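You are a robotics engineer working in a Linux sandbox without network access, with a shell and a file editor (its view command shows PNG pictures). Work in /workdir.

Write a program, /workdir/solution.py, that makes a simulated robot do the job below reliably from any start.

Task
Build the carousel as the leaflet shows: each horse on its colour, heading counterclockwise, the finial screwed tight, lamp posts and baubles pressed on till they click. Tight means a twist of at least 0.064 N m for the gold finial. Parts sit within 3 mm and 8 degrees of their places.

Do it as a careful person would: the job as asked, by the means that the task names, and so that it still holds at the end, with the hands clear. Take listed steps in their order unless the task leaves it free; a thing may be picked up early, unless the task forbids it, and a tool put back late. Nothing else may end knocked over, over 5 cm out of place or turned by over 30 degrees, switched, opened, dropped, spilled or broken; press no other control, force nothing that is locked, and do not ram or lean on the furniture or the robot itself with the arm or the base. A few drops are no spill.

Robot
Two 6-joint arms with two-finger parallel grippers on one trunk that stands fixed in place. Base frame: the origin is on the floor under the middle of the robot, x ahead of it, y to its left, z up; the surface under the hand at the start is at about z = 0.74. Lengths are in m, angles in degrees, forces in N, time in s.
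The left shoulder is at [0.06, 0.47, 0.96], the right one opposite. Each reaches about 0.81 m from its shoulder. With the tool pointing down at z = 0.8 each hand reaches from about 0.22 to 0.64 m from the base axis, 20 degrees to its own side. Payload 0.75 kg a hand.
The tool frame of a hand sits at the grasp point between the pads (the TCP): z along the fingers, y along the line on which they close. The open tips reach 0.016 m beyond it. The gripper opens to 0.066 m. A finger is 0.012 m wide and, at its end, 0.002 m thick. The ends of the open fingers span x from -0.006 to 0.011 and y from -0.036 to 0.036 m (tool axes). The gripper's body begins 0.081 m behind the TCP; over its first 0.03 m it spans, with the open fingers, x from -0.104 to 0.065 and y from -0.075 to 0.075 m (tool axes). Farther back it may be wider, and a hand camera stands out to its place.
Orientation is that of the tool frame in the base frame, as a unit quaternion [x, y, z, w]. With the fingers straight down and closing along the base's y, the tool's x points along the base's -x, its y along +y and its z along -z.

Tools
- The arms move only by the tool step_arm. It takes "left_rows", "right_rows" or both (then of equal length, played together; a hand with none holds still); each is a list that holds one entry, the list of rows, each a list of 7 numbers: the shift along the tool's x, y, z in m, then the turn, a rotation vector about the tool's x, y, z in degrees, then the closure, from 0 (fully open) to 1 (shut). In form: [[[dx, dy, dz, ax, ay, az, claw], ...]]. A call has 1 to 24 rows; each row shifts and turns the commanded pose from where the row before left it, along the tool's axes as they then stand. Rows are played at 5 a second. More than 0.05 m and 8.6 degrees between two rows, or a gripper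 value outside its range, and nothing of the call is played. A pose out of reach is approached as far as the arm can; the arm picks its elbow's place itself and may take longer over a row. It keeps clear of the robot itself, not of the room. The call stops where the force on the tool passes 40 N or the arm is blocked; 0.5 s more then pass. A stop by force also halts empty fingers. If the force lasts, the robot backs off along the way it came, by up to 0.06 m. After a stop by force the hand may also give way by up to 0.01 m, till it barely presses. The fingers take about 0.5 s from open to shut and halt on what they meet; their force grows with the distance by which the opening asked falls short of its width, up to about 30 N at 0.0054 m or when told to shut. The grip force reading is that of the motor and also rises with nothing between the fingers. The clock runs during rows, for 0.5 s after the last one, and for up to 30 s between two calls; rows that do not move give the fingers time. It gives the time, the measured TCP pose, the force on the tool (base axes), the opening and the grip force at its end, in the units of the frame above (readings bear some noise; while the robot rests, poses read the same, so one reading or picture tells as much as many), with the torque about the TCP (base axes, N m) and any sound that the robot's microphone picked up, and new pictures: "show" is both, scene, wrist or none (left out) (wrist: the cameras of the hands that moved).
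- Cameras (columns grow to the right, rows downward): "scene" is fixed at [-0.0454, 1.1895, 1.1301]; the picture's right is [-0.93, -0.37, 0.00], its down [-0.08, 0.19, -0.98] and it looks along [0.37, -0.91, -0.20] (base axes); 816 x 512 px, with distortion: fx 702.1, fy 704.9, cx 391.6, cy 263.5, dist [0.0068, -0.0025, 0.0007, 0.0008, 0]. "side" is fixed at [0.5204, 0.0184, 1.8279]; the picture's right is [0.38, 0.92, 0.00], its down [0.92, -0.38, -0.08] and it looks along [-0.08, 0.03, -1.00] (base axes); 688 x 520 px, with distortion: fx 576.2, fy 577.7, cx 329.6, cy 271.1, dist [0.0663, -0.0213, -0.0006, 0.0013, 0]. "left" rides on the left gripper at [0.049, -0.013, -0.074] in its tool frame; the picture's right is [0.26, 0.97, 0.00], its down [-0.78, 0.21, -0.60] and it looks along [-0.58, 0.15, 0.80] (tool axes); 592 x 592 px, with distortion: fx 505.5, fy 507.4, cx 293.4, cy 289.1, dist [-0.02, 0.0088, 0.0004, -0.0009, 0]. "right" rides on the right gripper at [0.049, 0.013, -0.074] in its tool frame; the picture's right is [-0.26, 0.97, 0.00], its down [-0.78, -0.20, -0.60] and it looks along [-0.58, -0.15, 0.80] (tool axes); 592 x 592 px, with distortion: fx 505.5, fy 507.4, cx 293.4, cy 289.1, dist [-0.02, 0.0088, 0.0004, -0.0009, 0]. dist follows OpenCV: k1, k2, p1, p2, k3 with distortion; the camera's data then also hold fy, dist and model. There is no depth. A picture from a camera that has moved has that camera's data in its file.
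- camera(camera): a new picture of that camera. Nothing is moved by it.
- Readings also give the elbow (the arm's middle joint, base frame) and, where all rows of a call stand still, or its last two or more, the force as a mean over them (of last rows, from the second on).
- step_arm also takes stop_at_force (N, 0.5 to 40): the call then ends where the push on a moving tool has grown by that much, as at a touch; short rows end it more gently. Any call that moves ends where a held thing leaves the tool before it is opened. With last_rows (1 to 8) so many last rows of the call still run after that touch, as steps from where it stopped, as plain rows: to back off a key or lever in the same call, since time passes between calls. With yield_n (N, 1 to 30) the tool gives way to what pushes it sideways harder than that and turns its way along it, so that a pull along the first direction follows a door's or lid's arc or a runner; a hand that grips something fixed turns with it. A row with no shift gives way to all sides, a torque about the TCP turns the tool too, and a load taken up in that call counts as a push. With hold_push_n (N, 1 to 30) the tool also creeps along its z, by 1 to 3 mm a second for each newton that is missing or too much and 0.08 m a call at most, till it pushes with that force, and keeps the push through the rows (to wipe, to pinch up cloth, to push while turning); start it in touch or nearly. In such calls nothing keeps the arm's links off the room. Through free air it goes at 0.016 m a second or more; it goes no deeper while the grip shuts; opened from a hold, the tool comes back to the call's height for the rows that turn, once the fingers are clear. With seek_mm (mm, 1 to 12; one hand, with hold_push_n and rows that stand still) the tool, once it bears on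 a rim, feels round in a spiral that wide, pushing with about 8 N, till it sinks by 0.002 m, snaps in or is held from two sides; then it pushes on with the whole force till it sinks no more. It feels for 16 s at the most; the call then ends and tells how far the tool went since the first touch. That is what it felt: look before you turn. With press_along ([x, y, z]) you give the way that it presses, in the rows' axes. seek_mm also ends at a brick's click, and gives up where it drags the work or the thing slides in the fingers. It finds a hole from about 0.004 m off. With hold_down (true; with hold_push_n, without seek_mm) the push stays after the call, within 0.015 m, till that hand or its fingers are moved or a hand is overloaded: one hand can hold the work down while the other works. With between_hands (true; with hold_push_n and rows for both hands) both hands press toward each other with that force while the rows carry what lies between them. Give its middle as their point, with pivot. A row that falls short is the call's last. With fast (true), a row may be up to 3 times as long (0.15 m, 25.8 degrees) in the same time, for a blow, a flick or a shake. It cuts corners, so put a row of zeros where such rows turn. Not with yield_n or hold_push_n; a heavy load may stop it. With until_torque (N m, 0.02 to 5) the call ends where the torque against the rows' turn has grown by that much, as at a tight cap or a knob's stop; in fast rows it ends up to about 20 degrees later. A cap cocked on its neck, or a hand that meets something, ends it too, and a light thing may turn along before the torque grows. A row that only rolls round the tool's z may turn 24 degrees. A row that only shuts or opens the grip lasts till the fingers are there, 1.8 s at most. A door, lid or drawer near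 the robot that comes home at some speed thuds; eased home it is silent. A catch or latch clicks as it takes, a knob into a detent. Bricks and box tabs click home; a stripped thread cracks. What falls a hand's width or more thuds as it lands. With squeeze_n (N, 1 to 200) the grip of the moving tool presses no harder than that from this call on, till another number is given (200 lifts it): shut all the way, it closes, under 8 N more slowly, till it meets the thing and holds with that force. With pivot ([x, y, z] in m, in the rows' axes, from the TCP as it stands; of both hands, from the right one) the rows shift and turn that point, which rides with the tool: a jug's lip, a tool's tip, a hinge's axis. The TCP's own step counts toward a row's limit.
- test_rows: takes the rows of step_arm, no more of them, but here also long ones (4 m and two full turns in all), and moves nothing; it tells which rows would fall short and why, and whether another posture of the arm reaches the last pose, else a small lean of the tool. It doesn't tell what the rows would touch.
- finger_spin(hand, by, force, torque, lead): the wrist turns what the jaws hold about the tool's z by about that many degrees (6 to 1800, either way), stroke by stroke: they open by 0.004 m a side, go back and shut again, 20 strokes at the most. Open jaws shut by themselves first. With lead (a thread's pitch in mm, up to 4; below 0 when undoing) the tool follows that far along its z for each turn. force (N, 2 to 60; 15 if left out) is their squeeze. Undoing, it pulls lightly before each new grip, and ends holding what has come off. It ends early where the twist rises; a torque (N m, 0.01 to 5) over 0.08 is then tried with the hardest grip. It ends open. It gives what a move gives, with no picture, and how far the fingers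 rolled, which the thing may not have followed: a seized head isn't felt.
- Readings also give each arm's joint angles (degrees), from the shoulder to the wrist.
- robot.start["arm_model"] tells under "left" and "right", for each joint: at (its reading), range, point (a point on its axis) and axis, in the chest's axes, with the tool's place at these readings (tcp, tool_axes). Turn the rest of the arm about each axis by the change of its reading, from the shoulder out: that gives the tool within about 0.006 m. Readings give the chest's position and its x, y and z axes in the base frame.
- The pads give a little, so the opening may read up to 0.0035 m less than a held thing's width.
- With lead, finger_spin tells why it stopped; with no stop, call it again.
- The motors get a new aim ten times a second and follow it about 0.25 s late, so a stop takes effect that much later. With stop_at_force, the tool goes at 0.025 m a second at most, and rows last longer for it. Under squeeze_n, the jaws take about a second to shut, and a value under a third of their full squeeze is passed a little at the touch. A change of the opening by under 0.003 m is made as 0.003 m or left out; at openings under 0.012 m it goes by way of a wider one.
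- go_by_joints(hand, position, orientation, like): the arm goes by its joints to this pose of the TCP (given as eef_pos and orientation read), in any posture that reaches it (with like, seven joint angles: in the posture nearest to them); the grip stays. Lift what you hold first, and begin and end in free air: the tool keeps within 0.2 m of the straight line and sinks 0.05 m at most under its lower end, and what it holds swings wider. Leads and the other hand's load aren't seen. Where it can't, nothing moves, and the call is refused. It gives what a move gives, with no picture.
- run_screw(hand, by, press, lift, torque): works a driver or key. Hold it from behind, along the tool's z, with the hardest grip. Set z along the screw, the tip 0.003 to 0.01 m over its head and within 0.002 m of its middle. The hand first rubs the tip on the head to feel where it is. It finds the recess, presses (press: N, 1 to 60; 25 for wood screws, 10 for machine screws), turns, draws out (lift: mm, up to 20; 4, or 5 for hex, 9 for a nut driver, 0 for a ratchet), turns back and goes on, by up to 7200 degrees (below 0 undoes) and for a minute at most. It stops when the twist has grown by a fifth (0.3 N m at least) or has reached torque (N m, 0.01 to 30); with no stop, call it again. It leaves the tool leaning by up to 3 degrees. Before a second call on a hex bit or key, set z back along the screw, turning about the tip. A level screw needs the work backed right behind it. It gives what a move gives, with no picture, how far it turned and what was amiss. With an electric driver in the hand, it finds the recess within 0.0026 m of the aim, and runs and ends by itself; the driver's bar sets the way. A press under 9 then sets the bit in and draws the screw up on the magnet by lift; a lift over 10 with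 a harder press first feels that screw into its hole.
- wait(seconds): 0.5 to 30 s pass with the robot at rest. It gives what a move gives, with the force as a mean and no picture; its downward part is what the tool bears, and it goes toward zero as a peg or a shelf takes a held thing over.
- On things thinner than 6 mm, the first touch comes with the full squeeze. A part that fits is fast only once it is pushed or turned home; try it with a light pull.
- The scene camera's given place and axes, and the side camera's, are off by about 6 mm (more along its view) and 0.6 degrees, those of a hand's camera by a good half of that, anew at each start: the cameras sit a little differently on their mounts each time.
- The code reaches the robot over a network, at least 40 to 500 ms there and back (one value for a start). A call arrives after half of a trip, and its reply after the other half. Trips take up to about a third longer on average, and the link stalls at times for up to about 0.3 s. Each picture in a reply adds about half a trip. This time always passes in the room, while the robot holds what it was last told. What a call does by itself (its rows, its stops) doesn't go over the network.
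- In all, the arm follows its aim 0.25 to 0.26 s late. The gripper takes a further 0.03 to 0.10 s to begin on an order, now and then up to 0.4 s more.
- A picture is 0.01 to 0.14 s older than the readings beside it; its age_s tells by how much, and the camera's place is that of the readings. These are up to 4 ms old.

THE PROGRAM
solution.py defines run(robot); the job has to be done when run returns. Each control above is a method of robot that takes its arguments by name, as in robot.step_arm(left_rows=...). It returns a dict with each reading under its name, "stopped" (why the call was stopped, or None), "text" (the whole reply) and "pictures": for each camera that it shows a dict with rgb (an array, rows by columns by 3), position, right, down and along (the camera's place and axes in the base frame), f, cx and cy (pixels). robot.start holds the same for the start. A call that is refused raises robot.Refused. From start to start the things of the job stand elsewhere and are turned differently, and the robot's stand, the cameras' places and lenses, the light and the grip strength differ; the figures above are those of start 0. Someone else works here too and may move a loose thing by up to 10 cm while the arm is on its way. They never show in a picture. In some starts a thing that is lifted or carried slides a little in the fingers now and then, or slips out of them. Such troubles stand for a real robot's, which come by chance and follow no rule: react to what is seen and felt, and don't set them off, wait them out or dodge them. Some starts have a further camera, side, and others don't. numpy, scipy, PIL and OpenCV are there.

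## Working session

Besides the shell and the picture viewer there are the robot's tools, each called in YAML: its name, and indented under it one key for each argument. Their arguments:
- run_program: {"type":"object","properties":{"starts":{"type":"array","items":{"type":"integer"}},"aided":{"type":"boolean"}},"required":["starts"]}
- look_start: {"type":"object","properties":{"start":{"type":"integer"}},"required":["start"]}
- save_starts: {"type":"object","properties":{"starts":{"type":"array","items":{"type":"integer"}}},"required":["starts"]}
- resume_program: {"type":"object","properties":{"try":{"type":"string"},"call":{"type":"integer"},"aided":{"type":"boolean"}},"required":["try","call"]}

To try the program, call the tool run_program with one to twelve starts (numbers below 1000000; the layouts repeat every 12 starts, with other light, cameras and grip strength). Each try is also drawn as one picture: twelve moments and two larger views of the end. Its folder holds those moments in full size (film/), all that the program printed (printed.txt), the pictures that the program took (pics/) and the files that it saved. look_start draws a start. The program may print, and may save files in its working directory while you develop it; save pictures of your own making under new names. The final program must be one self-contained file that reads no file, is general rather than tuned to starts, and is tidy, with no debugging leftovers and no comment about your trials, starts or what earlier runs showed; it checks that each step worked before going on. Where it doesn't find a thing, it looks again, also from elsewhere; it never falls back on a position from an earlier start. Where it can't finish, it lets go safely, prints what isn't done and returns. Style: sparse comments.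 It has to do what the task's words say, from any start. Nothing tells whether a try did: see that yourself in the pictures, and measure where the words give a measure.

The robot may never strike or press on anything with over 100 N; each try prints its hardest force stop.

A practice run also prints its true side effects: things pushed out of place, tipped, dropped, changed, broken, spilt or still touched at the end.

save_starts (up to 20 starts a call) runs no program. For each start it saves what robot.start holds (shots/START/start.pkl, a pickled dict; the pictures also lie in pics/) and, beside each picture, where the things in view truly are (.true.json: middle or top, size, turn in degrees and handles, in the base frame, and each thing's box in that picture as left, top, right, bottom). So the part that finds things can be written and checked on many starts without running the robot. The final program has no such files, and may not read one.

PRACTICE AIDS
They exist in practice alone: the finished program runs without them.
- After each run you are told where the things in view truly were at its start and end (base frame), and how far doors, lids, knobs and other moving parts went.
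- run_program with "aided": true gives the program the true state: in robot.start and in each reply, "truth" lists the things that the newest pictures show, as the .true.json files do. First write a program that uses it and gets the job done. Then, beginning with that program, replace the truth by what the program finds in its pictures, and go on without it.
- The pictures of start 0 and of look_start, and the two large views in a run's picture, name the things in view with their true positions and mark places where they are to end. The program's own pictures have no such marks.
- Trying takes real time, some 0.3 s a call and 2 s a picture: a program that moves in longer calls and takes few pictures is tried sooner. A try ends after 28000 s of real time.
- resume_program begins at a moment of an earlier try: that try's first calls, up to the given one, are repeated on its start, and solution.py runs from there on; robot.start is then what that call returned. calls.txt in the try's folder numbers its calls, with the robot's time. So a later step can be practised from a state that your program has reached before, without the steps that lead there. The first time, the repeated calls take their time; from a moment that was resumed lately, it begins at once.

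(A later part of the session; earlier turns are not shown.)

```bash
cd /workdir; cat src/30_vision.py src/40_arm.py
```

```text
# ---------------------------------------------------------------- pictures

# Colour and its share, then middle and spread of log(r/g), log(b/g) and log brightness, with the tray as neutral grey.
SHADES = np.array([
    (WOOD, 0.75, 0.15, -0.28, 0.58, 0.03, 0.035, 0.12),
    (WOOD, 0.25, 0.17, -0.31, 0.25, 0.03, 0.04, 0.3),
    (GREY, 0.8, 0, 0, 0.03, 0.025, 0.025, 0.15),
    (GREY, 0.2, 0.02, -0.02, -0.3, 0.03, 0.035, 0.2),
    (GOLD, 0.12, 0.12, -0.55, 0.6, 0.08, 0.15, 0.15),
    (GOLD, 0.55, 0.29, -0.8, 0.2, 0.05, 0.12, 0.3),
    (GOLD, 0.33, 0.4, -1, 0.05, 0.07, 0.18, 0.3),
    (WHITE, 0.35, 0.04, -0.16, 0.62, 0.03, 0.04, 0.15),
    (WHITE, 0.4, 0.01, -0.05, 0.65, 0.03, 0.04, 0.13),
    (WHITE, 0.25, 0.08, -0.16, 0.2, 0.05, 0.06, 0.25),
    (PURPLE, 1, 0.31, 0.55, 0.2, 0.06, 0.1, 0.35),
    (TEAL, 1, -0.7, -0.1, 0.1, 0.25, 0.05, 0.35),
    (PINK, 1, 0.62, 0.2, 0.45, 0.1, 0.08, 0.3),
    (BLACK, 1, 0.08, -0.11, -0.95, 0.06, 0.06, 0.3),
])
WOOD_TINT = np.array([0.56, 0.4, 0.12])
HUE_BINS, LIGHT_BINS = 0.25 * np.sinh(np.linspace(-2.7, 2, 70)), np.linspace(-1.8, 1, 26)


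def colour_odds():
    """The odds of each colour for every bin of the three features."""
    features = combos(HUE_BINS, HUE_BINS, LIGHT_BINS).T
    odds = np.zeros((HOLE + 1, len(features)), np.float32)
    for colour, share, *row in SHADES:
        off = (((features - row[:3]) / row[3:]) ** 2).sum(1)
        odds[int(colour)] += share * (1 + off / 8) ** -5.5 / np.prod(row[3:])
    odds[OTHER] += 0.5
    odds /= odds.sum(0)
    odds[PALE] = odds[WHITE] + odds[GREY]
    return odds


ODDS = colour_odds()


def cast(origin, rays, scene):
    """For each ray: distance, colour and index of the first of the scene's (shape, pose) pairs that it meets."""
    far = np.full(len(rays), np.inf)
    colour, which = np.full(len(rays), -1), np.full(len(rays), -1)
    for index, (shape, pose) in enumerate(scene):
        eye, own = (origin - pose[:3, 3]) @ pose[:3, :3], rays @ pose[:3, :3]
        near = np.flatnonzero(norm(np.cross(own, shape.middle - eye), axis=1) < shape.radius)
        corners = shape.corners - eye
        front = (corners[:, 0] * shape.normals).sum(1) < -1e-9
        if not len(near) or not front.any():
            continue
        a, b, c = corners[front].transpose(1, 0, 2)
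        volume = (a * np.cross(b, c)).sum(1, keepdims=True)
        u, v, w = (np.float32(own[near]) @ np.float32(np.cross(p, q) / volume).T for p, q in ((b, c), (c, a), (a, b)))
        closeness = np.where(np.minimum(np.minimum(u, v), w) >= -1e-4, u + v + w, 0)
        first = closeness.argmax(1)
        distance = 1 / (closeness[np.arange(len(near)), first] + 1e-9)
        nearer = distance < np.minimum(far[near], 10)
        hit = near[nearer]
        far[hit], colour[hit], which[hit] = distance[nearer], shape.colours[front][first[nearer]], index
    return far, colour, which


def ground(points):
    """Height of the table, the tray or the deck under these points."""
    x, y = points[..., 0], points[..., 1]
    on_tray = (x > TRAY_LOW[0]) & (x < TRAY_HIGH[0]) & (y > TRAY_LOW[1]) & (y < TRAY_HIGH[1])
    return np.where(x * x + y * y < DECK_RADIUS ** 2, 0, np.where(on_tray, TRAY_Z, TABLE_Z))


class View:
    """One picture, freed of distortion, with the pose of its camera."""

    def __init__(self, picture):
        self.focal = np.array([picture["f"], picture.get("fy", picture["f"])])
        self.centre = np.array([picture["cx"], picture["cy"]])
        lens = np.array([[self.focal[0], 0, self.centre[0]], [0, self.focal[1], self.centre[1]], [0, 0, 1]])
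        self.rgb = cv2.undistort(picture["rgb"], lens, np.array(picture.get("dist", np.zeros(5)), float))
        self.size = np.array(self.rgb.shape[1::-1])
        u, _, vt = np.linalg.svd(np.c_[picture["right"], picture["down"], picture["along"]])
        self.read = frame(u @ vt, picture["position"])
        self.pose = self.read
        self.shades = self.covered = None
        self.screens = []

    def project(self, points):
        local = (points - self.pose[:3, 3]) @ self.pose[:3, :3]
        return local[..., :2] / np.maximum(local[..., 2:], 1e-3) * self.focal + self.centre

    def rays(self, pixels):
        flat = (np.asarray(pixels, float) - self.centre) / self.focal
        return unit(np.concatenate([flat, np.ones(flat.shape[:-1] + (1,))], -1)) @ self.pose[:3, :3].T

    def on_level(self, pixels, z):
        rays = self.rays(pixels)
        return self.pose[:3, 3] + rays * (z - self.pose[2, 3]) / np.minimum(rays[..., 2:], -1e-3)

    def holds(self, pixels, margin=2):
        return ((pixels > margin) & (pixels < self.size - 1 - margin)).all(-1)

    def white_point(self):
        """Log colour of the tray in this picture's light, judged from the tray and table in view."""
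        pixels = combos(range(8, self.size[0], 10), range(8, self.size[1], 10)).T.astype(int)
        shade = np.log(self.rgb[pixels[:, 1], pixels[:, 0]] + 6.0)
        points = self.on_level(pixels, TRAY_Z)
        bare = (np.abs(points[:, :2] - (-0.05, 0)) < (0.24, 0.55)).all(1) & (shade.max(1) > 4.2)
        warmth = shade[:, 0] - shade[:, 2]
        tray = bare & (ground(points) == TRAY_Z) & (warmth < 0.25) & (norm(points[:, :2], axis=1) > 0.1)
        table = bare & (ground(points) == TABLE_Z) & (warmth > 0.25) & (shade[:, 0] < np.log(256))
        votes = np.r_[shade[tray], shade[table] - WOOD_TINT]
        return np.median(votes, 0) if len(votes) > 150 else None

    def features(self, white):
        shade = np.log(cv2.GaussianBlur(np.float32(self.rgb), (0, 0), 0.8) + 6) - np.float32(white)
        return np.dstack([shade[..., 0] - shade[..., 1], shade[..., 2] - shade[..., 1], shade.max(2)])

    def classify(self, white):
        bins = [np.searchsorted((edges[1:] + edges[:-1]) / 2, feature)
                for edges, feature in zip((HUE_BINS, HUE_BINS, LIGHT_BINS), np.moveaxis(self.features(white), 2, 0))]
        self.shades = np.int32((bins[0] * len(HUE_BINS) + bins[1]) * len(LIGHT_BINS) + bins[2])

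    def index(self, pixels):
        index = np.clip(pixels + 0.5, 0, self.size - 1).astype(int)
        return index[..., 1], index[..., 0]

    def share(self, pixels, colours):
        """How surely each pixel has the given colour."""
        return ODDS[colours, self.shades[self.index(pixels)]]

    def cover(self, things):
        """Marks where these (shape, pose) pairs and the fingers stand in the picture."""
        self.covered = np.zeros(self.rgb.shape[:2], np.uint8)
        for shape, pose in [*things, *self.screens]:
            corners = apply(pose, shape.corners)
            facing = ((self.pose[:3, 3] - corners[:, 0]) * (shape.normals @ pose[:3, :3].T)).sum(1) > 0
            ahead = ((corners - self.pose[:3, 3]) @ self.pose[:3, 2]).max(1) > 0.01
            if self.holds(self.project(corners), -200).any():
                for triangle in np.int32(np.clip(self.project(corners[facing & ahead]), -3e4, 3e4)):
                    cv2.fillConvexPoly(self.covered, triangle, 1)
        self.covered = cv2.dilate(self.covered, np.ones((3, 3), np.uint8))

    def shows(self, pixels):
        return self.holds(pixels) & (self.covered[self.index(pixels)] == 0)

    def outline(self, shape, pose, others=(), pitch=5):
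        """Points on the visible edges of a shape: place, picture normal and the colours behind and ahead."""
        eye = self.pose[:3, 3]
        facing = (((eye - pose[:3, 3]) @ pose[:3, :3] - shape.corners[:, 0]) * shape.normals).sum(1) > 0
        a, b = facing[shape.sides.T]
        ends = apply(pose, shape.edges[(a != b) | (a & shape.marked)].reshape(-1, 3)).reshape(-1, 2, 3)
        ends = ends[((ends - eye) @ self.pose[:3, 2] > 0.01).any(1)]
        reach = np.maximum(norm(ends.mean(1) - eye, axis=1), 0.03)
        across = norm(np.cross(ends[:, 1] - ends[:, 0], unit(ends.mean(1) - eye)), axis=1)
        marks = np.r_[0, np.cumsum(across / reach * self.focal[0])]
        along = np.arange(pitch / 2, marks[-1], max(pitch, marks[-1] / 700))
        edge = np.searchsorted(marks, along) - 1
        step = ends[edge, 1] - ends[edge, 0]
        points = ends[edge, 0] + step * ((along - marks[edge]) / np.diff(marks)[edge])[:, None]
        pixels = self.project(points)
        tangents = unit(self.project(points + unit(step) * 1e-4) - pixels)
        normals = tangents[:, ::-1] * (1, -1)
        inside = self.holds(pixels, 5)
        points, pixels, normals = points[inside], pixels[inside], normals[inside]
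        scene = [(shape, pose), *others, *self.screens]
        rays = self.rays(np.r_[pixels - 1.2 * normals, pixels + 1.2 * normals])
        far, colour, which = (v.reshape(2, -1) for v in cast(eye, rays, scene))
        depth = norm(points - eye, axis=1)
        own = (which == 0) & (np.abs(far - depth) < 0.004 + 0.012 * depth)
        clear = (far > depth - 0.002) | own
        keep = own.any(0) & clear.all(0) & (colour[0] != colour[1])
        colour = np.where((which == 0) | (colour == colour[::-1]), colour, -1)
        keep &= ((colour >= 0) & (colour != OTHER)).any(0)
        return points[keep], normals[keep], colour[:, keep]

    def match(self, points, normals, colours, reach):
        """Looks along each normal for the edge; gives its pixel and a weight from 0 to 1."""
        steps = np.arange(-reach - 4, reach + 4.1)
        pixels = self.project(points)
        line = pixels[:, None] + normals[:, None] * steps[:, None]
        aside = normals[:, None, ::-1] * (1, -1)
        profile = np.log(6 + sum(cv2.remap(self.rgb, np.float32(line + k * aside), None, cv2.INTER_LINEAR)
                                 / 3 for k in (-1.2, 0, 1.2)))
        linear = np.exp(profile)
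        slope = linear[:, 2:] - linear[:, :-2]
        slope = norm(slope, axis=2) + norm(slope - slope.mean(2, keepdims=True), axis=2)
        strength = slope[:, 3:-3]

        def sides(values):
            n = len(steps) - 8
            return ((values[:, 1:1 + n] + values[:, 2:2 + n]) / 2, (values[:, 6:6 + n] + values[:, 7:7 + n]) / 2)

        fit = np.zeros_like(strength)
        light = sides(profile.mean(2))
        for side, colour in enumerate(colours):
            found = sides(self.share(line, np.maximum(colour, 0)[:, None]))
            contrast = np.where((colour == HOLE)[:, None], np.clip(3 * (light[1 - side] - light[side]), 0, 1),
                                found[side] * (1 - found[1 - side]))
            fit = np.maximum(fit, contrast * ((colour >= 0) & (colour != OTHER))[:, None])
        dark = np.maximum(*sides(self.share(line, BLACK))) * ~np.isin(colours, (BLACK, HOLE, OTHER)).any(0)[:, None]
        peak = (strength >= slope[:, 2:-4]) & (strength > slope[:, 4:-2]) & self.holds(line[:, 4:-4])
        merit = peak * (0.08 + 0.92 * fit) * (1 - 0.9 * dark) * np.minimum(strength / 25, 1)
        best = (merit * np.sqrt(strength) * np.exp(-0.7 * (steps[4:-4] / reach) ** 2)).argmax(1)
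        rows = np.arange(len(points))
        before, top, after = (slope[rows, best + 3 + k] for k in (-1, 0, 1))
        offset = steps[best + 4] + np.clip(0.5 * (before - after) / (before - 2 * top + after - 1e-6), -1, 1)
        return pixels + normals * offset[:, None], merit[rows, best]

    def slopes(self, points, normals, about):
        """How far each point moves along its picture normal per nudge of its body about a point."""
        local = (points - self.pose[:3, 3]) @ self.pose[:3, :3]
        pull = normals * self.focal / local[:, 2:]
        pull = np.c_[pull, -(pull * local[:, :2]).sum(1) / local[:, 2]] @ self.pose[:3, :3].T
        return np.c_[pull, np.cross(points - about, pull)]

    def evidence(self, shape, pose, others, reach, about, pitch=5):
        """Normal equations for a nudge of the shape, and how many of its edge points were seen and met."""
        points, normals, colours = self.outline(shape, pose, others, pitch)
        if len(points) < 4:
            return np.zeros((0, 6)), np.zeros(0), np.zeros(0)
        found, weight = self.match(points, normals, colours, reach)
        return self.slopes(points, normals, about), ((found - self.project(points)) * normals).sum(1), weight


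def solve(slopes, offsets, weights, stiffness, pull, reach):
    """Robust least squares for a nudge; the prior has this stiffness and wants the nudge `pull`."""
    nudge, noise = np.zeros(6), max(0.5, reach / 5)
    for scale in (4, 2.5, 1.5, 1):
        w = weights / (1 + ((offsets - slopes @ nudge) / (noise * scale)) ** 2) ** 2 / noise ** 2 / 4
        firmness = slopes.T @ (w[:, None] * slopes) + stiffness
        nudge = np.linalg.solve(firmness, slopes.T @ (w * offsets) + stiffness @ pull)
    return nudge, firmness


def fit_shape(shape, pose, views, prior, others=(), reaches=(8, 5, 3, 2)):
    """Fits a pose to the edges in the views. prior(pose) gives a stiffness and the nudge that it wants.

    Returns the pose, the share of edge points that were met, their number, and the pose's stiffness."""
    for reach in reaches:
        about = apply(pose, shape.middle[None])[0]
        slopes, offsets, weights = (np.concatenate(v) for v in zip(*(
            view.evidence(shape, pose, others, reach, about) for view in views)))
        nudge, firmness = solve(slopes, offsets, weights, *prior(pose), reach)
        pose = shift(*about) @ twist(nudge) @ shift(*-about) @ pose
    met = np.minimum(2 * weights, 1) / (1 + ((offsets - slopes @ nudge) / 1.2) ** 4)
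    return pose, met.sum() / (len(met) + 3), len(met), firmness


# ---------------------------------------------------------------- arms

UPPER_ARM, FOREARM, HAND = np.array([0.06, 0, 0.3]), 0.3, 0.1997
JOINT_LOW = np.array([-175, -104, 2, -175, -105, -175]) * DEG
JOINT_HIGH = np.array([175, 70, 178, 175, 126, 175]) * DEG
FULL_OPENING = 66 * MM
FRICTION = np.array([0.26, 0.85, 0.42, 0.15, 0.18, 0.3]) * DEG
COMPLIANCE = np.array([0.38, 0.29, 0.25, 0.5, 0.34, 1.75]) * DEG
JITTER = np.array([0.08, 0.2, 0.25, 0.3, 0.25, 0.3]) * DEG
RUNWAY, RUNWAY_TILTS = 9 * MM, combos(*[(-2, -1, 0, 1, 2)] * 3).T * DEG
SHOULDER = np.eye(6)[1]
PARKED = np.array([0, -17, 110, 0, 85, 0]) * DEG
WORKPLACE = shift(0.52, 0, 0.79)
# Spread of the joint zeros, of the camera on its bracket and of the shoulder's place beside the deck.
ERROR_SPREAD = np.r_[[2.5 * DEG] * 6, [3.5 * MM] * 3, [0.4 * DEG] * 3, 0.05, 0.05, 0.012, 0.7 * DEG, 0.7 * DEG, 3 * DEG]
READING_SPREAD = np.r_[[0.15 * MM] * 3, [0.045 * DEG] * 3]


def links(q):
    """Frames of the upper arm, the forearm and the tool, seen from the shoulder."""
    q = np.moveaxis(q, -1, 0)
    upper = turn(Z, q[0]) @ turn(Y, q[1])
    fore = upper @ shift(*UPPER_ARM) @ turn(Y, q[2])
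    return upper, fore, fore @ shift(z=FOREARM) @ turn(Z, q[3]) @ turn(Y, q[4]) @ turn(Z, q[5]) @ shift(z=HAND)


def angles(tool, near=None):
    """The joint angles of tool poses seen from the shoulder, with the wrist posture nearest to `near`."""
    wrist = tool[..., :3, 3] - HAND * tool[..., :3, 2]
    span, upper = norm(wrist, axis=-1), norm(UPPER_ARM)
    waist = np.arctan2(wrist[..., 1], wrist[..., 0])
    slope = np.arccos(wrist[..., 2] / span)
    lift = slope - np.arccos(np.clip((upper ** 2 + span ** 2 - FOREARM ** 2) / (2 * upper * span), -1, 1))
    droop = slope + np.arccos(np.clip((FOREARM ** 2 + span ** 2 - upper ** 2) / (2 * FOREARM * span), -1, 1))
    lift = lift - np.arctan2(UPPER_ARM[0], UPPER_ARM[2])
    rest = turn(Y, -droop) @ turn(Z, -waist) @ tool
    q = np.stack([waist, lift, droop - lift, np.arctan2(rest[..., 1, 2], rest[..., 0, 2]),
                  np.arccos(np.clip(rest[..., 2, 2], -1, 1)), np.arctan2(rest[..., 2, 1], -rest[..., 2, 0])], -1)
    flipped = wrap(q * (1, 1, 1, 1, -1, 1) + (0, 0, 0, np.pi, 0, np.pi))
    if near is None:
        flip = np.abs(q[..., 3]) > 110 * DEG
    else:
        flip = np.abs(wrap(flipped - near)).sum(-1) < np.abs(wrap(q - near)).sum(-1)
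    return np.where(flip[..., None], flipped, q)


def sag(q):
    """How far the soft joints hang beyond their command under the arm's own weight."""
    upper, fore, tool = links(q)
    hand = 0.1 * tool[..., :3, 2] - 0.03 * tool[..., :3, 0]
    outward = np.stack([np.cos(q[..., 0]), np.sin(q[..., 0]), 0 * q[..., 0]], -1)
    elbow, forearm, reach = ((v * outward).sum(-1) for v in (fore[..., :3, 3], FOREARM * fore[..., :3, 2], hand))
    moment = np.cross(hand, (0, 0, -1))
    pitch = (fore @ turn(Z, q[..., 3]))[..., :3, 1]
    return DEG * np.stack([0 * elbow, 3.8 * elbow + 1.5 * forearm + 0.5 * reach, 1.9 * forearm + 1.5 * reach,
                           4 * (moment * fore[..., :3, 2]).sum(-1), 2.5 * (moment * pitch).sum(-1),
                           5 * (moment * tool[..., :3, 2]).sum(-1)], -1)


def jacobian(q, point):
    """Shift and turn of a point on the tool (in tool axes) per radian of each joint."""
    poses = links(q + 1e-6 * np.eye(7, 6, -1))[2] @ shift(*point)
    return np.array([gap(poses[0], pose) for pose in poses[1:]]).T / 1e-6


def strain(q):
    """A cost for awkward postures, infinite where the arm cannot work."""
    room = np.minimum(q - JOINT_LOW, JOINT_HIGH - q).min(-1) / DEG
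    bend, pitch = q[..., 2] / DEG, np.abs(q[..., 4]) / DEG
    cost = sum(most * np.clip((soft - value) / (soft - hard), 0, None) ** 2 + np.where(value < hard, np.inf, 0)
               for value, hard, soft, most in ((room, 5, 14, 1), (bend, 29, 52, 1.5), (pitch, 13, 40, 3)))
    return cost + np.where(np.abs(q[..., 0]) > 100 * DEG, np.inf, 0)


class Arm:
    """One arm: its calibration against the deck and its moves. Joint angles q are as read."""

    def __init__(self, robot, side):
        self.robot, self.side = robot, side
        sign = 1 if side == "right" else -1
        self.signs = np.array([sign, 1, 1, sign, 1, sign])
        self.shoulder = shift(*np.add(robot.start["chest position"], robot.start["arm_model"][side]["point"][1]))
        self.whites, self.sounds = [], []
        self.note(robot.start)
        self.aim, self.bias, self.claw = self.q - sag(self.q), np.zeros(6), 0.0
        self.command = links(self.aim)[2]
        self.bracket = inv(self.shoulder @ links(self.q)[2]) @ View(robot.start["pictures"][side]).read
        self.stand = inv(WORKPLACE) @ self.shoulder
        self.errors, self.sightings = np.zeros(18), []
        self.part = self.hold = self.run = None

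    def note(self, reply):
        def read(name):
            return np.array(reply[f"{self.side}_{name}"], float)

        tool = frame(Rotation.from_quat(read("orientation")).as_matrix(), read("eef_pos"))
        self.q = angles(inv(self.shoulder) @ tool, np.delete(read("joint angles"), 2) * DEG * self.signs)
        self.wrench, self.opening = np.r_[read("contact_force"), read("moment")], float(read("opening"))
        self.reply = reply
        self.sounds += [str(reply["heard"])] if reply.get("heard") else []

    @property
    def base(self):
        return self.stand @ twist(self.errors[12:])

    @property
    def mount(self):
        return self.bracket @ twist(self.errors[6:12])

    def tool(self, q=None):
        return self.base @ links((self.q if q is None else q) + self.errors[:6])[2]

    def held(self):
        return self.tool() @ self.hold

    def joints(self, tool, near=None):
        return angles(inv(self.base) @ tool, near) - self.errors[:6]

    def cameras(self, q, errors):
        return self.stand @ twist(errors[12:]) @ links(q + errors[:6])[2] @ self.bracket @ twist(errors[6:12])

    def calibrate(self, q, camera, firmness):
        """Takes in one more measured camera pose and fits the arm's errors to all of them."""
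        spread = inv(firmness) + np.diag(READING_SPREAD ** 2)
        self.sightings.append((q, camera, np.linalg.cholesky(inv(spread)).T))
        qs, cameras, weights = (np.array(v) for v in zip(*self.sightings))

        def misses(errors):
            return (weights @ gap(cameras, self.cameras(qs, errors))[..., None])[..., 0]

        trust = np.ones(len(qs))
        for _ in range(5):
            now = misses(self.errors)
            slopes = np.stack([misses(self.errors + step) - now for step in 1e-5 * np.diag(ERROR_SPREAD)], -1) / 1e-5
            slopes, now = (slopes * trust[:, None, None]).reshape(-1, 18), (now * trust[:, None]).ravel()
            self.errors = self.errors - ERROR_SPREAD * np.linalg.solve(
                slopes.T @ slopes + np.eye(18), slopes.T @ now + self.errors / ERROR_SPREAD)
            trust = 1 / np.sqrt(1 + (misses(self.errors) ** 2).sum(1) / 40)
        return norm(misses(self.errors)[-1])

    def swing(self, q):
        """Goes by the joints, straight to this posture; False if the robot refuses."""
        aim = q - sag(q) + FRICTION * np.clip((q - self.q) / FRICTION, -1, 1)
        tool = self.shoulder @ links(aim)[2]
        try:
            self.note(self.robot.go_by_joints(hand=self.side, position=tool[:3, 3].tolist(),
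                                              orientation=Rotation.from_matrix(tool[:3, :3]).as_quat().tolist(),
                                              like=np.insert(aim * self.signs / DEG, 2, 0).tolist()))
        except self.robot.Refused:
            return False
        self.aim, self.command, self.bias = aim, links(aim)[2], np.zeros(6)
        self.take_stock()
        return True

    def take_stock(self, stop_expected=False):
        """Raises Trouble if the last move lost the part or was stopped."""
        stop, part = self.reply["stopped"], self.part
        if stop:
            self.aim, self.command = self.q, links(self.q)[2]
        if part and (self.opening < MM or "left the tool" in str(stop)):
            self.release(self.held(), MISSING)
            raise Trouble(f"the {part.kind.name} slipped out of the hand")
        if stop and not stop_expected:
            raise Trouble(f"the {self.side} arm was stopped")

    def release(self, pose, state):
        self.part.pose, self.part.state = pose, state
        self.part = self.hold = None

    def play(self, aims, opening=None, **options):
        """Plays these commanded postures, one a row."""
        if opening is not None:
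            self.claw = float(np.clip(1 - opening / FULL_OPENING, 0, 1))
        path = [self.aim]
        for aim in aims:
            if np.abs(aim - path[-1]).max() > 60 * DEG:
                raise Trouble(f"the {self.side} arm cannot follow that path")
            for pieces in itertools.count(1):
                postures = np.linspace(path[-1], aim, pieces + 1)
                steps = gap(links(postures[:-1])[2], links(postures[1:])[2])
                if (norm(steps.reshape(-1, 2, 3), axis=2) < (0.045, 8.3 * DEG)).all():
                    break
            path += list(postures[1:])
        for first in range(1, len(path), 24):
            rows = []
            for self.aim in path[first:first + 24]:
                step = untwist(inv(self.command) @ links(self.aim)[2])
                shifted, turned = step[:3].round(4), (step[3:] / DEG).round(2)
                self.command = self.command @ twist(np.r_[shifted, turned * DEG])
                rows.append([*shifted.tolist(), *turned.tolist(), self.claw])
            self.note(self.robot.step_arm(**{f"{self.side}_rows": [rows]}, **options))
            self.take_stock("until_torque" in options)
            if self.reply["stopped"]:
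                break

    def rest(self, rows=1, opening=None, **options):
        self.play([self.aim] * rows, opening, **options)

    def course(self, tools, pace):
        """Commands that take the tool straight through these poses, allowing for sag and friction."""
        aims, start, q = [], self.tool(), self.q
        drag = np.clip((self.aim - self.bias - q + sag(q)) / FRICTION, -1, 1)
        for tool in tools:
            step = gap(start, tool)
            count = int(max(norm(step[:3]) / pace, norm(step[3:]) / (7.7 * DEG))) + 1
            for share in np.arange(1, count + 1) / count:
                before, q = q, self.joints(nudged(start, step * share), q)
                drag = np.clip(drag + (q - before) / (0.06 * DEG), -1, 1)
                aims.append(q - sag(q) + FRICTION * drag + self.bias)
            start = tool
        return aims

    def glide(self, *tools, pace=0.02, **options):
        self.play(self.course(tools, pace), **options)

    def slacken(self, **options):
        """Takes all push off the tool."""
        self.play([self.q - sag(self.q)], **options)

    def motions(self, point):
        """How a point of the tool moves per radian of each joint."""
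        return self.base[:3, :3] @ jacobian(self.q + self.errors[:6], point)[:3]

    def give(self, force, point):
        """The change of command that makes a point of the tool push with this force."""
        return COMPLIANCE * (force @ self.motions(point))

    def land(self, tool, **options):
        """Rises and comes down on this pose with every joint sliding, so that friction acts alike each time."""
        q, drag = self.joints(tool, self.q), FRICTION * np.sign(self.run)
        here, there = self.q - sag(self.q) - drag, q - sag(q) + self.bias
        top = there - drag - 2 * self.run
        end = there + drag
        self.play([here, here - self.run / 2, top, top, end - 1.5 * self.run, end - self.run, end, end], **options)

    def poise(self, tool, point, tolerance, tries=4):
        """Lands on a pose in free air till a point of the tool is near enough, learning how far the joints fall short."""
        q, place = self.joints(tool, self.q), tool @ shift(*point)
        tops = [nudged(place, np.r_[0, 0, RUNWAY, tilt]) for tilt in RUNWAY_TILTS]
        runs = q - self.joints(np.array(tops) @ shift(*-point), q)
        self.run = runs[((np.abs(runs) / JITTER).min(1) - np.abs(runs).max(1) // (8 * DEG)).argmax()]
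        for attempt in range(tries):
            self.land(tool)
            self.bias = self.bias + (q - self.q) / (1.2 + attempt)
            if norm(apply(self.tool(), [point])[0] - place[:3, 3]) < tolerance:
                break

    def lift(self, height, **options):
        """Goes straight up, drawing in where the arm would be stretched too far."""
        tool = raised(self.tool(), height)
        inward = unit(np.r_[(self.base - tool)[:2, 3], 0])
        tools = shift(*np.outer(inward, np.arange(0, height, 3 * MM))) @ tool
        self.glide(tools[np.argmax(self.joints(tools, self.q)[:, 2] + self.errors[2] > 22 * DEG)], **options)

    def locate(self, view):
        """Gives a view of this arm its camera's pose and the fingers that stand in it."""
        tool = self.tool(view.q)
        view.pose = tool @ self.mount
        view.screens = [(FINGER, tool @ shift(y=view.opening / 2)), (FINGER_MATE, tool @ shift(y=-view.opening / 2))]

    def look(self):
        self.rest(show="wrist")
        view = View(self.reply["pictures"][self.side])
        view.arm, view.q, view.opening = self, self.q, self.opening
        self.locate(view)
        white = view.white_point()
        if white is not None and self.part is None:
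            self.whites.append(white)
        view.classify(np.median(self.whites or [(4.9, 4.85, 4.8)], 0))
        return view
```

```bash
cd /workdir; cat src/50_room.py src/60_deck.py src/62_parts.py
```

```text
# ---------------------------------------------------------------- room to move

CELL = 1.5 * MM
CORNER = np.array([-0.45, -0.8])
FLOOR_PLAN = CORNER + CELL * np.moveaxis(np.mgrid[:600, :1068], 0, -1)
TRAVEL_MARGINS = np.array([3, 10, 20]) * MM
JOINT_WEIGHTS = np.array([1, 1, 0.8, 0.35, 0.35, 0.2])


def hand_points():
    """Points on a fingertip, on the rest of that finger and on the hand's body, in tool axes."""
    body = prism(oblong(-20, 22, -77, 77), -98, -72, BLACK) + prism(oblong(20, 64, -25, 25), -93, -69, BLACK)
    body += prism(oblong(-113, -65, -22, 22), -134, -98, BLACK) + prism(oblong(-65, 20, -25, 25), -130, -90, BLACK)
    body += lathe([(38, -240), (38, -130, BLACK)], 12)
    tip = np.r_[FINGER.vertices, FINGER.points]
    finger = np.r_[FINGER.vertices, Shape([(c / MM, BLACK) for c in FINGER.corners], 9).points]
    return tip[tip[:, 2] > -8 * MM], finger[finger[:, 2] <= -8 * MM], Shape(body, 15)


TIP_POINTS, FINGER_POINTS, BODY = hand_points()
BODY_POINTS = BODY.points
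SLEEVE = Shape(lathe([(0, 0), (40, 0, BLACK), (40, 330), (0, 330)], 8), 22)


def limbs(arm):
    """The (shape, pose) pairs of an arm from the elbow on."""
    _, fore, tool = (arm.base @ link for link in links(arm.q + arm.errors[:6]))
    return [(FINGER, tool @ shift(y=arm.opening / 2)), (FINGER_MATE, tool @ shift(y=-arm.opening / 2)), (BODY, tool),
            (SLEEVE, fore)]


def burden(arm):
    return [(arm.part.shape, arm.tool() @ arm.hold)] if arm.part else []


def cells(points):
    return np.clip(((points[..., :2] - CORNER) / CELL + 0.5).astype(int), 0, np.array(FLOOR_PLAN.shape[:2]) - 1)


def stamp(heights, shape, pose):
    """Raises the height map to cover a shape."""
    points = apply(pose, np.r_[shape.points, shape.vertices])
    np.maximum.at(heights, tuple(cells(points).T), points[:, 2])


class Terrain:
    """A height map of everything that the hands must stay clear of, and the things that hang above it."""

    def __init__(self, heights, things=(), hanging=()):
        self.heights, self.widened = heights.copy(), {}
        for shape, pose in things:
            stamp(self.heights, shape, pose)
        self.hanging = hanging and cKDTree(np.concatenate([apply(pose, shape.points[:600]) for shape, pose in hanging]))

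    def height(self, points, margin):
        size = 2 * round(margin / CELL) + 1
        if size not in self.widened:
            self.widened[size] = cv2.dilate(self.heights, cv2.getStructuringElement(cv2.MORPH_ELLIPSE, (size, size)))
        index = cells(points)
        return self.widened[size][index[..., 0], index[..., 1]]

    def headroom(self, poses, points, margin):
        """For each pose, the least height of its points over all that lies within the margin of them."""
        rooms = [np.zeros(0)]
        for first in range(0, len(poses), 400):
            placed_points = apply(np.float32(poses[first:first + 400]), np.float32(points))
            rooms.append((placed_points[..., 2] - self.height(placed_points, margin)).min(1))
        return np.concatenate(rooms)

    def clears(self, tools, opening, extra=0.0):
        """Whether the hand is free at each of these poses; extra widens its margins."""
        free = np.ones(len(tools), bool)
        for points, margin, lift in ((TIP_POINTS, 1.5 * MM, -1.5 * MM), (FINGER_POINTS, 3 * MM, 0)):
            points = points + (0, opening / 2, 0)
            free[free] = self.headroom(tools[free], np.r_[points, points * (1, -1, 1)], margin + extra) > lift
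        free[free] = self.headroom(tools[free], BODY_POINTS, 9 * MM + extra) > 5 * MM + extra
        return free

    def passes(self, arm, postures, margin):
        """Whether the hand and its load keep this far from everything in each posture."""
        fingers = np.r_[FINGER.vertices, FINGER_POINTS] + (0, arm.opening / 2, 0)
        points = np.r_[fingers, fingers * (1, -1, 1), BODY_POINTS]
        if arm.part:
            points = np.r_[points, apply(arm.hold, arm.part.shape.points[:400])]
        tools = arm.tool(postures)
        free = (self.headroom(tools, points, margin) > margin) & self.spares(arm, postures)
        if self.hanging:
            sleeves = arm.base @ links(postures[free] + arm.errors[:6])[1]
            limb = np.concatenate([apply(tools[free], points[::2]), apply(sleeves, SLEEVE.points)], 1)
            free[free] = np.isinf(self.hanging.query(limb, distance_upper_bound=margin + 12 * MM)[0]).all(1)
        return free

    def spares(self, arm, postures):
        """Whether the forearm is free in each posture."""
        return self.headroom(arm.base @ links(postures + arm.errors[:6])[1], SLEEVE.points, 15 * MM) > 5 * MM


def detours(arm, q):
    """Postures above and behind this one."""
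    lifted = q - np.array([6, 14, 26])[:, None] * DEG * SHOULDER
    backed = arm.joints(shift(z=np.array([0.01, 0.04, 0.06])) @ arm.tool(q) @ shift(z=np.array([-0.04, -0.04, -0.1])), q)
    return np.r_[lifted, backed, [np.r_[q[0], PARKED[1:5], q[5]]]]


def travel(arm, goal, terrain):
    """Takes the arm to a posture by its joints, round what is in the way."""
    def level(postures):
        return sum(terrain.passes(arm, postures, margin) for margin in TRAVEL_MARGINS)

    def blocked(a, b):
        path = np.linspace(a, b, 3 + int(norm((b - a) * JOINT_WEIGHTS) / (1.2 * DEG)))
        from_ends = norm(arm.tool(path)[:, None, :3, 3] - arm.tool(ends)[:, :3, 3], axis=2)
        needed = np.minimum((end_levels + np.maximum(from_ends // (20 * MM) - 1, -0.5)).min(1), len(TRAVEL_MARGINS))
        return (level(path) < np.floor(needed)).any()

    ends = np.array([arm.q, goal])
    end_levels = level(ends)
    nodes = np.r_[detours(arm, arm.q), detours(arm, goal)]
    share = RANDOM.uniform(0, 1, (80, 1))
    scatter = RANDOM.normal((0, -12, 0, 0, 0, 0), (14, 14, 20, 25, 25, 25), (80, 6)) * DEG
    nodes = np.r_[nodes, share * arm.q + (1 - share) * goal + scatter]
    nodes = nodes[np.isfinite(strain(nodes + arm.errors[:6]))]
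    nodes = np.r_[ends, nodes[terrain.passes(arm, nodes, TRAVEL_MARGINS[-1])]]
    lengths = norm((nodes - nodes[:, None]) * JOINT_WEIGHTS, axis=2) + 20 * DEG
    here, checked, refusals = 0, set(), 0
    for _ in range(300):
        costs, onward = dijkstra(lengths, indices=1, return_predecessors=True)
        if not np.isfinite(costs[here]):
            break
        route = [here]
        while route[-1] != 1:
            route.append(onward[route[-1]])
        a, b = next((leg for leg in zip(route, route[1:]) if leg not in checked), route[:2])
        if (a, b) not in checked:
            checked.add((a, b))
            if not blocked(nodes[a], nodes[b]):
                continue
        elif swing_far(arm, nodes[b]):
            if b == 1:
                return
            here = b
            continue
        elif (refusals := refusals + 1) > 3:
            break
        lengths[a, b] = lengths[b, a] = np.inf
    raise Trouble(f"the {arm.side} arm finds no free way")


def swing_far(arm, goal, depth=2):
    """Swings to a posture, by halves where the robot refuses the whole way."""
    return arm.swing(goal) or depth > 0 and swing_far(arm, (arm.q + goal) / 2, depth - 1) and swing_far(
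        arm, goal, depth - 1)


def viewpoints(arm, target, distances, terrain, margin):
    """Postures from which the arm's camera faces the target: the postures, their lines of sight and costs."""
    azimuth, lean, spin, distance = combos(range(0, 360, 30), (8, 22, 36, 50, 64), range(0, 360, 30), distances)
    cameras = turn(Z, azimuth * DEG) @ turn(Y, np.pi - lean * DEG) @ turn(Z, spin * DEG) @ arm.mount
    cameras[:, :3, 3] = target - cameras[:, :3, 2] * distance[:, None]
    q = arm.joints(cameras @ inv(arm.mount))
    cost = strain(q + arm.errors[:6])
    good = np.isfinite(cost)
    good[good] = terrain.passes(arm, q[good], margin)
    return q[good], cameras[good, :3, 2], cost[good]

# ---------------------------------------------------------------- finding the deck

def deck_pattern(yaw, step):
    """Weights for the colours of the deck's top as seen from above, turned by yaw."""
    xy = np.moveaxis(np.mgrid[-26:27, -26:27], 0, -1).reshape(-1, 2) * step
    eye = np.array([0, 0, 2.0])
    colour = cast(eye, unit(np.c_[xy, 0 * xy[:, 0]] - eye), [(DECK, turn(Z, yaw))])[1].reshape(53, 53)
    top = (colour >= 0) & (colour != HOLE)
    return {c: np.float32((colour == c) / (colour == c).sum() - (c != WOOD) * 2 * (top & (colour != c)) / top.sum())
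            for c in (WOOD, PURPLE, TEAL, PINK)}


def spot_deck(view, span, yaws, step=3 * MM):
    """Where the deck's colours fit best, as a pose, or None."""
    half = round(span / step) + 26
    xy = np.moveaxis(np.mgrid[-half:half + 1, -half:half + 1], 0, -1) * step
    pixels = view.project(np.dstack([xy, 0 * xy[..., 0]]))
    maps = {c: np.float32(view.share(pixels, c) * view.holds(pixels)) for c in (WOOD, PURPLE, TEAL, PINK)}
    best, pose = 1.7, None
    for yaw in yaws:
        score = sum(cv2.matchTemplate(maps[c], weights, cv2.TM_CCORR) for c, weights in deck_pattern(yaw, step).items())
        if score.max() > best:
            i, j = np.unravel_index(score.argmax(), score.shape)
            best, pose = score.max(), shift(*xy[i + 26, j + 26]) @ turn(Z, yaw)
    return pose


def sight_deck(view, guess=None, others=()):
    """Measures the camera's pose against the deck and adds it to the arm's calibration."""
    start = np.eye(4) if guess is None else guess
    stiffness = np.diag(np.repeat([1 / 0.02, 1 / (4 * DEG)], 3) ** 2)
    reaches = (4, 3, 2) if guess is None else (14, 10, 7, 5, 3, 2, 2)
    pose, met, count, firmness = fit_shape(DECK, start, [view], lambda p: (stiffness, gap(p, start)), others, reaches)
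    if met < 0.55 or met * count < 40:
        return None
    camera = inv(pose) @ view.pose
    lever = np.eye(6)
    lever[:3, 3:] = -np.cross(camera[:3, 3] - DECK.middle, np.eye(3))
    return camera, lever.T @ (firmness - 0.9 * stiffness) @ lever

# ---------------------------------------------------------------- finding the parts

class Kind:
    """A sort of part. `period` is the turn about its axis after which it is the same (0: round), `rests` are the
    tilts at which it stands or lies, `mouth` is how deep it goes into or onto its place, `grip` is the height and
    width of the piece that the fingers take, and `pinches` are heights, widths and greatest skews of grips that do
    for moving it."""

    def __init__(self, name, shape, colour, period, rests, mouth, grip, pinches=()):
        self.name, self.shape, self.colour = name, shape, colour
        self.period, self.rests, self.mouth = period * DEG, np.array(rests) * DEG, mouth * MM
        self.grip_height, self.width = np.array(grip) * MM
        self.pinches = np.reshape(pinches, (-1, 3)) * (MM, MM, DEG)


POST = Kind("lamp post", post_shape(), GOLD, 0, (0, 90, 90, 90, 70, 110), 5.3, (34, 13.4),
            [(4, 13.6, 25), (32, 13.4, 25), (38, 13.4, 25)])
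BAUBLE = Kind("bauble", bauble_shape(), PURPLE, 0, (0, 83, 83, 83, 50, 130), 4.8, (12.5, 16), [(14.3, 16.3, 90)])
FINIAL = Kind("finial", finial_shape(), GOLD, 0, (0, 86, 86, 108), 2, (8, 24), [(6, 24, 25), (22, 15.6, 30)])
LOWER = Kind("lower column", column_shape(TEAL), TEAL, 90, (0, 90), 10, (43, 34), [(20, 34, 15), (38, 34, 15)])
UPPER = Kind("upper column", column_shape(WHITE), WHITE, 90, (0, 90), 10, (43, 34), [(20, 34, 15), (38, 34, 15)])
CANOPY = Kind("canopy", canopy_shape(), PINK, 90, (0, 0, 8), 54, (38, 30))
HORSES = [Kind(f"{name} horse", horse_shape(colour), colour, 360, (0, 90), 10, (80, 4))
          for name, colour in zip(("purple", "white", "pink", "teal"), PATCHES)]
SEARCH_ORDER = [CANOPY, HORSES[0], HORSES[2], HORSES[3], LOWER, UPPER, HORSES[1], BAUBLE, FINIAL, POST]
SEARCH_AREA = np.dstack([FLOOR_PLAN, ground(FLOOR_PLAN)])[1::3, 1::3]


def facing(kind, pose, goal):
    """The equal of the goal that is nearest to this attitude of a part."""
    angle = np.arctan2(*(inv(goal) @ pose)[1::-1, 0])
    return goal @ turn(Z, kind.period * round(angle / kind.period) if kind.period else angle)


def socketed(poses):
    return (norm(poses[..., None, :2, 3] - TRAY_SOCKETS, axis=-1).min(-1) < 8 * MM) & (poses[..., 2, 2] > 0.99)


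def dropped(shape, poses):
    """The poses lowered or raised till the shape touches the ground or the floor of a socket."""
    points = apply(poses, shape.vertices[::1 + len(shape.vertices) // 90])
    return shift(z=(ground(points) - points[..., 2]).max(1) - SOCKET_DEPTH * socketed(poses)) @ poses


def likeness(shape, poses, views, count=90):
    """For each pose, how well the pictures show the shape's colours there and not beside it; 1 at best."""
    owner = shape.owner[:count]
    points, colours = apply(poses, shape.points[:count]), shape.colours[owner]
    normals = shape.normals[owner] @ np.swapaxes(poses[:, :3, :3], 1, 2)
    agreed, seen = np.zeros((2, 2, len(poses)))
    for view in views:
        facing = (unit(view.pose[:3, 3] - points) * normals).sum(-1)
        pixels = view.project(np.array([points, points + 3 * MM * normals]))
        weight = np.clip([3 * facing, 1.6 - 4 * np.abs(facing)], 0, 1) * view.shows(pixels) * (colours < OTHER)
        agreed, seen = agreed + (view.share(pixels, colours) * weight).sum(2), seen + weight.sum(2)
    inside, beside = agreed / (seen + 0.02 * len(owner) * (1 + len(views)))
    return inside - 0.6 * beside


def best_views(point, views, count):
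    """The nearest views that show this point."""
    showing = [v for v in views if v.shows(v.project(point + 0.008 * np.eye(4, 3, -1))).any()]
    return sorted(showing, key=lambda v: norm(v.pose[:3, 3] - point))[:count]


def poll(points, views, colours):
    """The share of the views that show one of these colours at each point."""
    votes, voters = 0, 0.4
    for view in views:
        pixels = view.project(points)
        shown = view.shows(pixels) & (unit(view.pose[:3, 3] - points)[..., 2] > 0.35)
        votes, voters = votes + sum(view.share(pixels, colour) for colour in colours) * shown, voters + shown
    return np.float32(votes / voters)


def disc_mask(radius):
    return cv2.getStructuringElement(cv2.MORPH_ELLIPSE, (2 * radius + 1,) * 2)


def colour_spots(colour, views, area, count):
    """Places above these cells of the search area where the views agree on a colour."""
    points = SEARCH_AREA[area] + np.array([7, 17, 30, 46])[:, None, None] * (0, 0, MM)
    votes = np.zeros((len(points), *area.shape), np.float32)
    votes[:, area] = np.maximum(poll(points, views, [colour]) - 0.5 * poll(points, views, [WOOD, GREY]), 0)
    votes = np.array([cv2.GaussianBlur(layer, (0, 0), 0.6) for layer in votes])
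    top = votes.max(0)
    peaks = (top >= cv2.dilate(top, disc_mask(3))) & (top > 0.12) & area
    return points[votes.argmax(0)[peaks], np.flatnonzero(peaks[area])][np.argsort(-top[peaks])[:count]]


def guess_poses(kind, spot, views, count=400):
    """Resting poses of a part about this spot that look most like the pictures, and the best likeness."""
    shape = kind.shape
    spins = RANDOM.uniform(0, 2 * np.pi, (2, count))
    if kind in HORSES:
        spins[1] = RANDOM.choice((-90, 90), count) * DEG
    poses = turn(Z, spins[0]) @ turn(Y, RANDOM.choice(kind.rests, count)) @ turn(Z, spins[1])
    anchors = RANDOM.choice(shape.points[shape.colours[shape.owner] == kind.colour], (count, 2)).mean(1)
    poses[:, :3, 3] = spot - apply(poses, anchors[:, None])[:, 0]
    poses = dropped(shape, poses)
    scores = likeness(shape, poses, views, 50)
    return poses[np.argsort(-scores)[:32]], scores.max()


def climb(shape, poses, views):
    """Slides and turns each pose on the ground toward more likeness, keeping fewer and fewer of them."""
    for size, keep in ((1, 24), (0.8, 16), (0.7, 10), (0.5, 6), (0.35, 4), (0.25, 3)):
        steps = size * RANDOM.normal(0, 1, (3, len(poses), 200 // len(poses)))
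        steps[:, :, 0] = 0
        middles = apply(poses, shape.middle[None])
        tries = shift(*steps[:2] * (2.5 * MM + shape.radius / 25)) @ shift(*middles.T).swapaxes(0, 1) @ turn(
            Z, steps[2] * 7 * MM / shape.radius) @ shift(*-middles.T).swapaxes(0, 1) @ poses[:, None]
        tries = dropped(shape, tries.reshape(-1, 4, 4))
        scores = likeness(shape, tries, views).reshape(len(poses), -1)
        best = np.argsort(-scores.max(1))[:keep]
        poses = tries.reshape(len(poses), -1, 4, 4)[best, scores[best].argmax(1)]
    return poses, scores[best].max(1)


def anchored(kind, start, spread=(5, 5, 5, 10, 10, 10), axes=None):
    """A prior for fit_shape that holds a part near the pose `start`, with this spread in mm and degrees
    along and about the frame `axes`, or about the part's middle."""
    middle = shift(*kind.shape.middle)
    axes = shift(*(start @ middle)[:3, 3]) if axes is None else axes
    spread = np.array(spread) * np.repeat([MM, DEG], 3)

    def prior(pose):
        lever = np.eye(6)
        lever[:3, 3:] = np.cross(axes[:3, 3] - (pose @ middle)[:3, 3], np.eye(3))
        root = np.kron(np.eye(2), axes[:3, :3].T) @ lever / spread[:, None]
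        stiffness = root.T @ root
        if not kind.period:
            stiffness[3:, 3:] += 1e6 * np.outer(pose[:3, 2], pose[:3, 2])
        return stiffness, gap(pose @ middle, start @ middle)
    return prior


def search(kind, views, things, wanted, area):
    """Poses of up to so many parts of a kind, in views that are covered by the things known so far."""
    found, guesses, shape = [], [], kind.shape
    for spot in colour_spots(kind.colour, views, area, 10 + 3 * wanted):
        near = best_views(spot, views, 5)
        if near:
            guesses.append((*guess_poses(kind, spot, near, 800 if kind in HORSES else 400), near))
    guesses.sort(key=lambda guess: -guess[1])
    fits = []
    for poses, _, near in guesses[:4 + 2 * wanted]:
        poses, scores = climb(shape, poses, near)
        if scores[0] > 0.2:
            starts = [poses[0], *(p for p in poses[1:] if norm(p[:3, 2] - poses[0][:3, 2]) > 0.4)]
            fits += [refine(kind, start, near, things) for start in starts + look_alikes(kind, poses[0])]
    for pose, quality in sorted(fits, key=lambda fit: -fit[1]):
        if len(found) < wanted and quality > 0.35 and not any(overlap(shape, pose, shape, other) for other, _ in found):
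            found.append((pose, quality))
    return found


def look_alikes(kind, pose):
    """Poses that are easily taken for this one."""
    if kind in (BAUBLE, FINIAL):
        bulk = np.array([0, 0, 11 * MM if kind is BAUBLE else 7 * MM])
        turns = np.r_[[np.eye(4)], turn(Z, np.arange(0, 360, 45) * DEG) @ turn(Y, kind.rests[1])]
        return list(dropped(kind.shape, shift(*apply(pose, [bulk])[0]) @ turns @ shift(*-bulk)))
    poses = [pose]
    if kind.period == 90 * DEG:
        poses += [pose @ turn(Z, angle * DEG) for angle in ((45,) if kind is CANOPY else (30, 60))]
    if kind in (LOWER, POST) and abs(pose[2, 2]) < 0.85 or kind in HORSES:
        middle = apply(pose, kind.shape.middle[None])[0]
        poses += [shift(*middle) @ turn(Z, np.pi) @ shift(*-middle) @ p for p in poses]
    return poses[1:]


def refine(kind, start, views, things, prior=None, reaches=(7, 4, 3, 2)):
    """Fits a part's edges; gives the pose and how good it is, from 0 to 1."""
    near = [(shape, pose) for shape, pose in things if norm(pose[:3, 3] - start[:3, 3]) < 0.3]
    pose, met, _, _ = fit_shape(kind.shape, start, views[:4], prior or anchored(kind, start), near, reaches)
    return pose, np.sqrt(met * max(likeness(kind.shape, pose[None], views, 300)[0], 0))


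def squared(kind, pose, views, others):
    """A column's pose, turned about its axis till its square ends lie on edges in the pictures."""
    key = Shape([(corners, index % OTHER) for index, (corners, _) in enumerate(key_faces(kind.colour))])
    poses = pose @ turn(Z, np.arange(-45, 45) * DEG)
    scores = np.zeros(len(poses))
    for view in views:
        shade = cv2.GaussianBlur(np.log(np.float32(view.rgb) + 20), (0, 0), 0.7)
        for index, turned in enumerate(poses):
            points, normals, _ = view.outline(key, turned, [(BARREL, pose), *others], 1.5)
            if len(points):
                a, b = (cv2.remap(shade, np.float32(view.project(points) + k * normals)[None], None, cv2.INTER_LINEAR)[0]
                        for k in (-1, 1))
                scores[index] += (np.sqrt(norm(a - b, axis=1).clip(0, 0.4)) - 0.22).sum()
    return poses[cv2.GaussianBlur(scores[:, None], (0, 0), 1.2).argmax()]


def overlap(shape, pose, other, other_pose):
    """Whether two shapes stand in the same place."""
    distances = cKDTree(apply(other_pose, other.points)).query(apply(pose, shape.points[:200]))[0]
    return (distances < 2.5 * MM).mean() > 0.2
```

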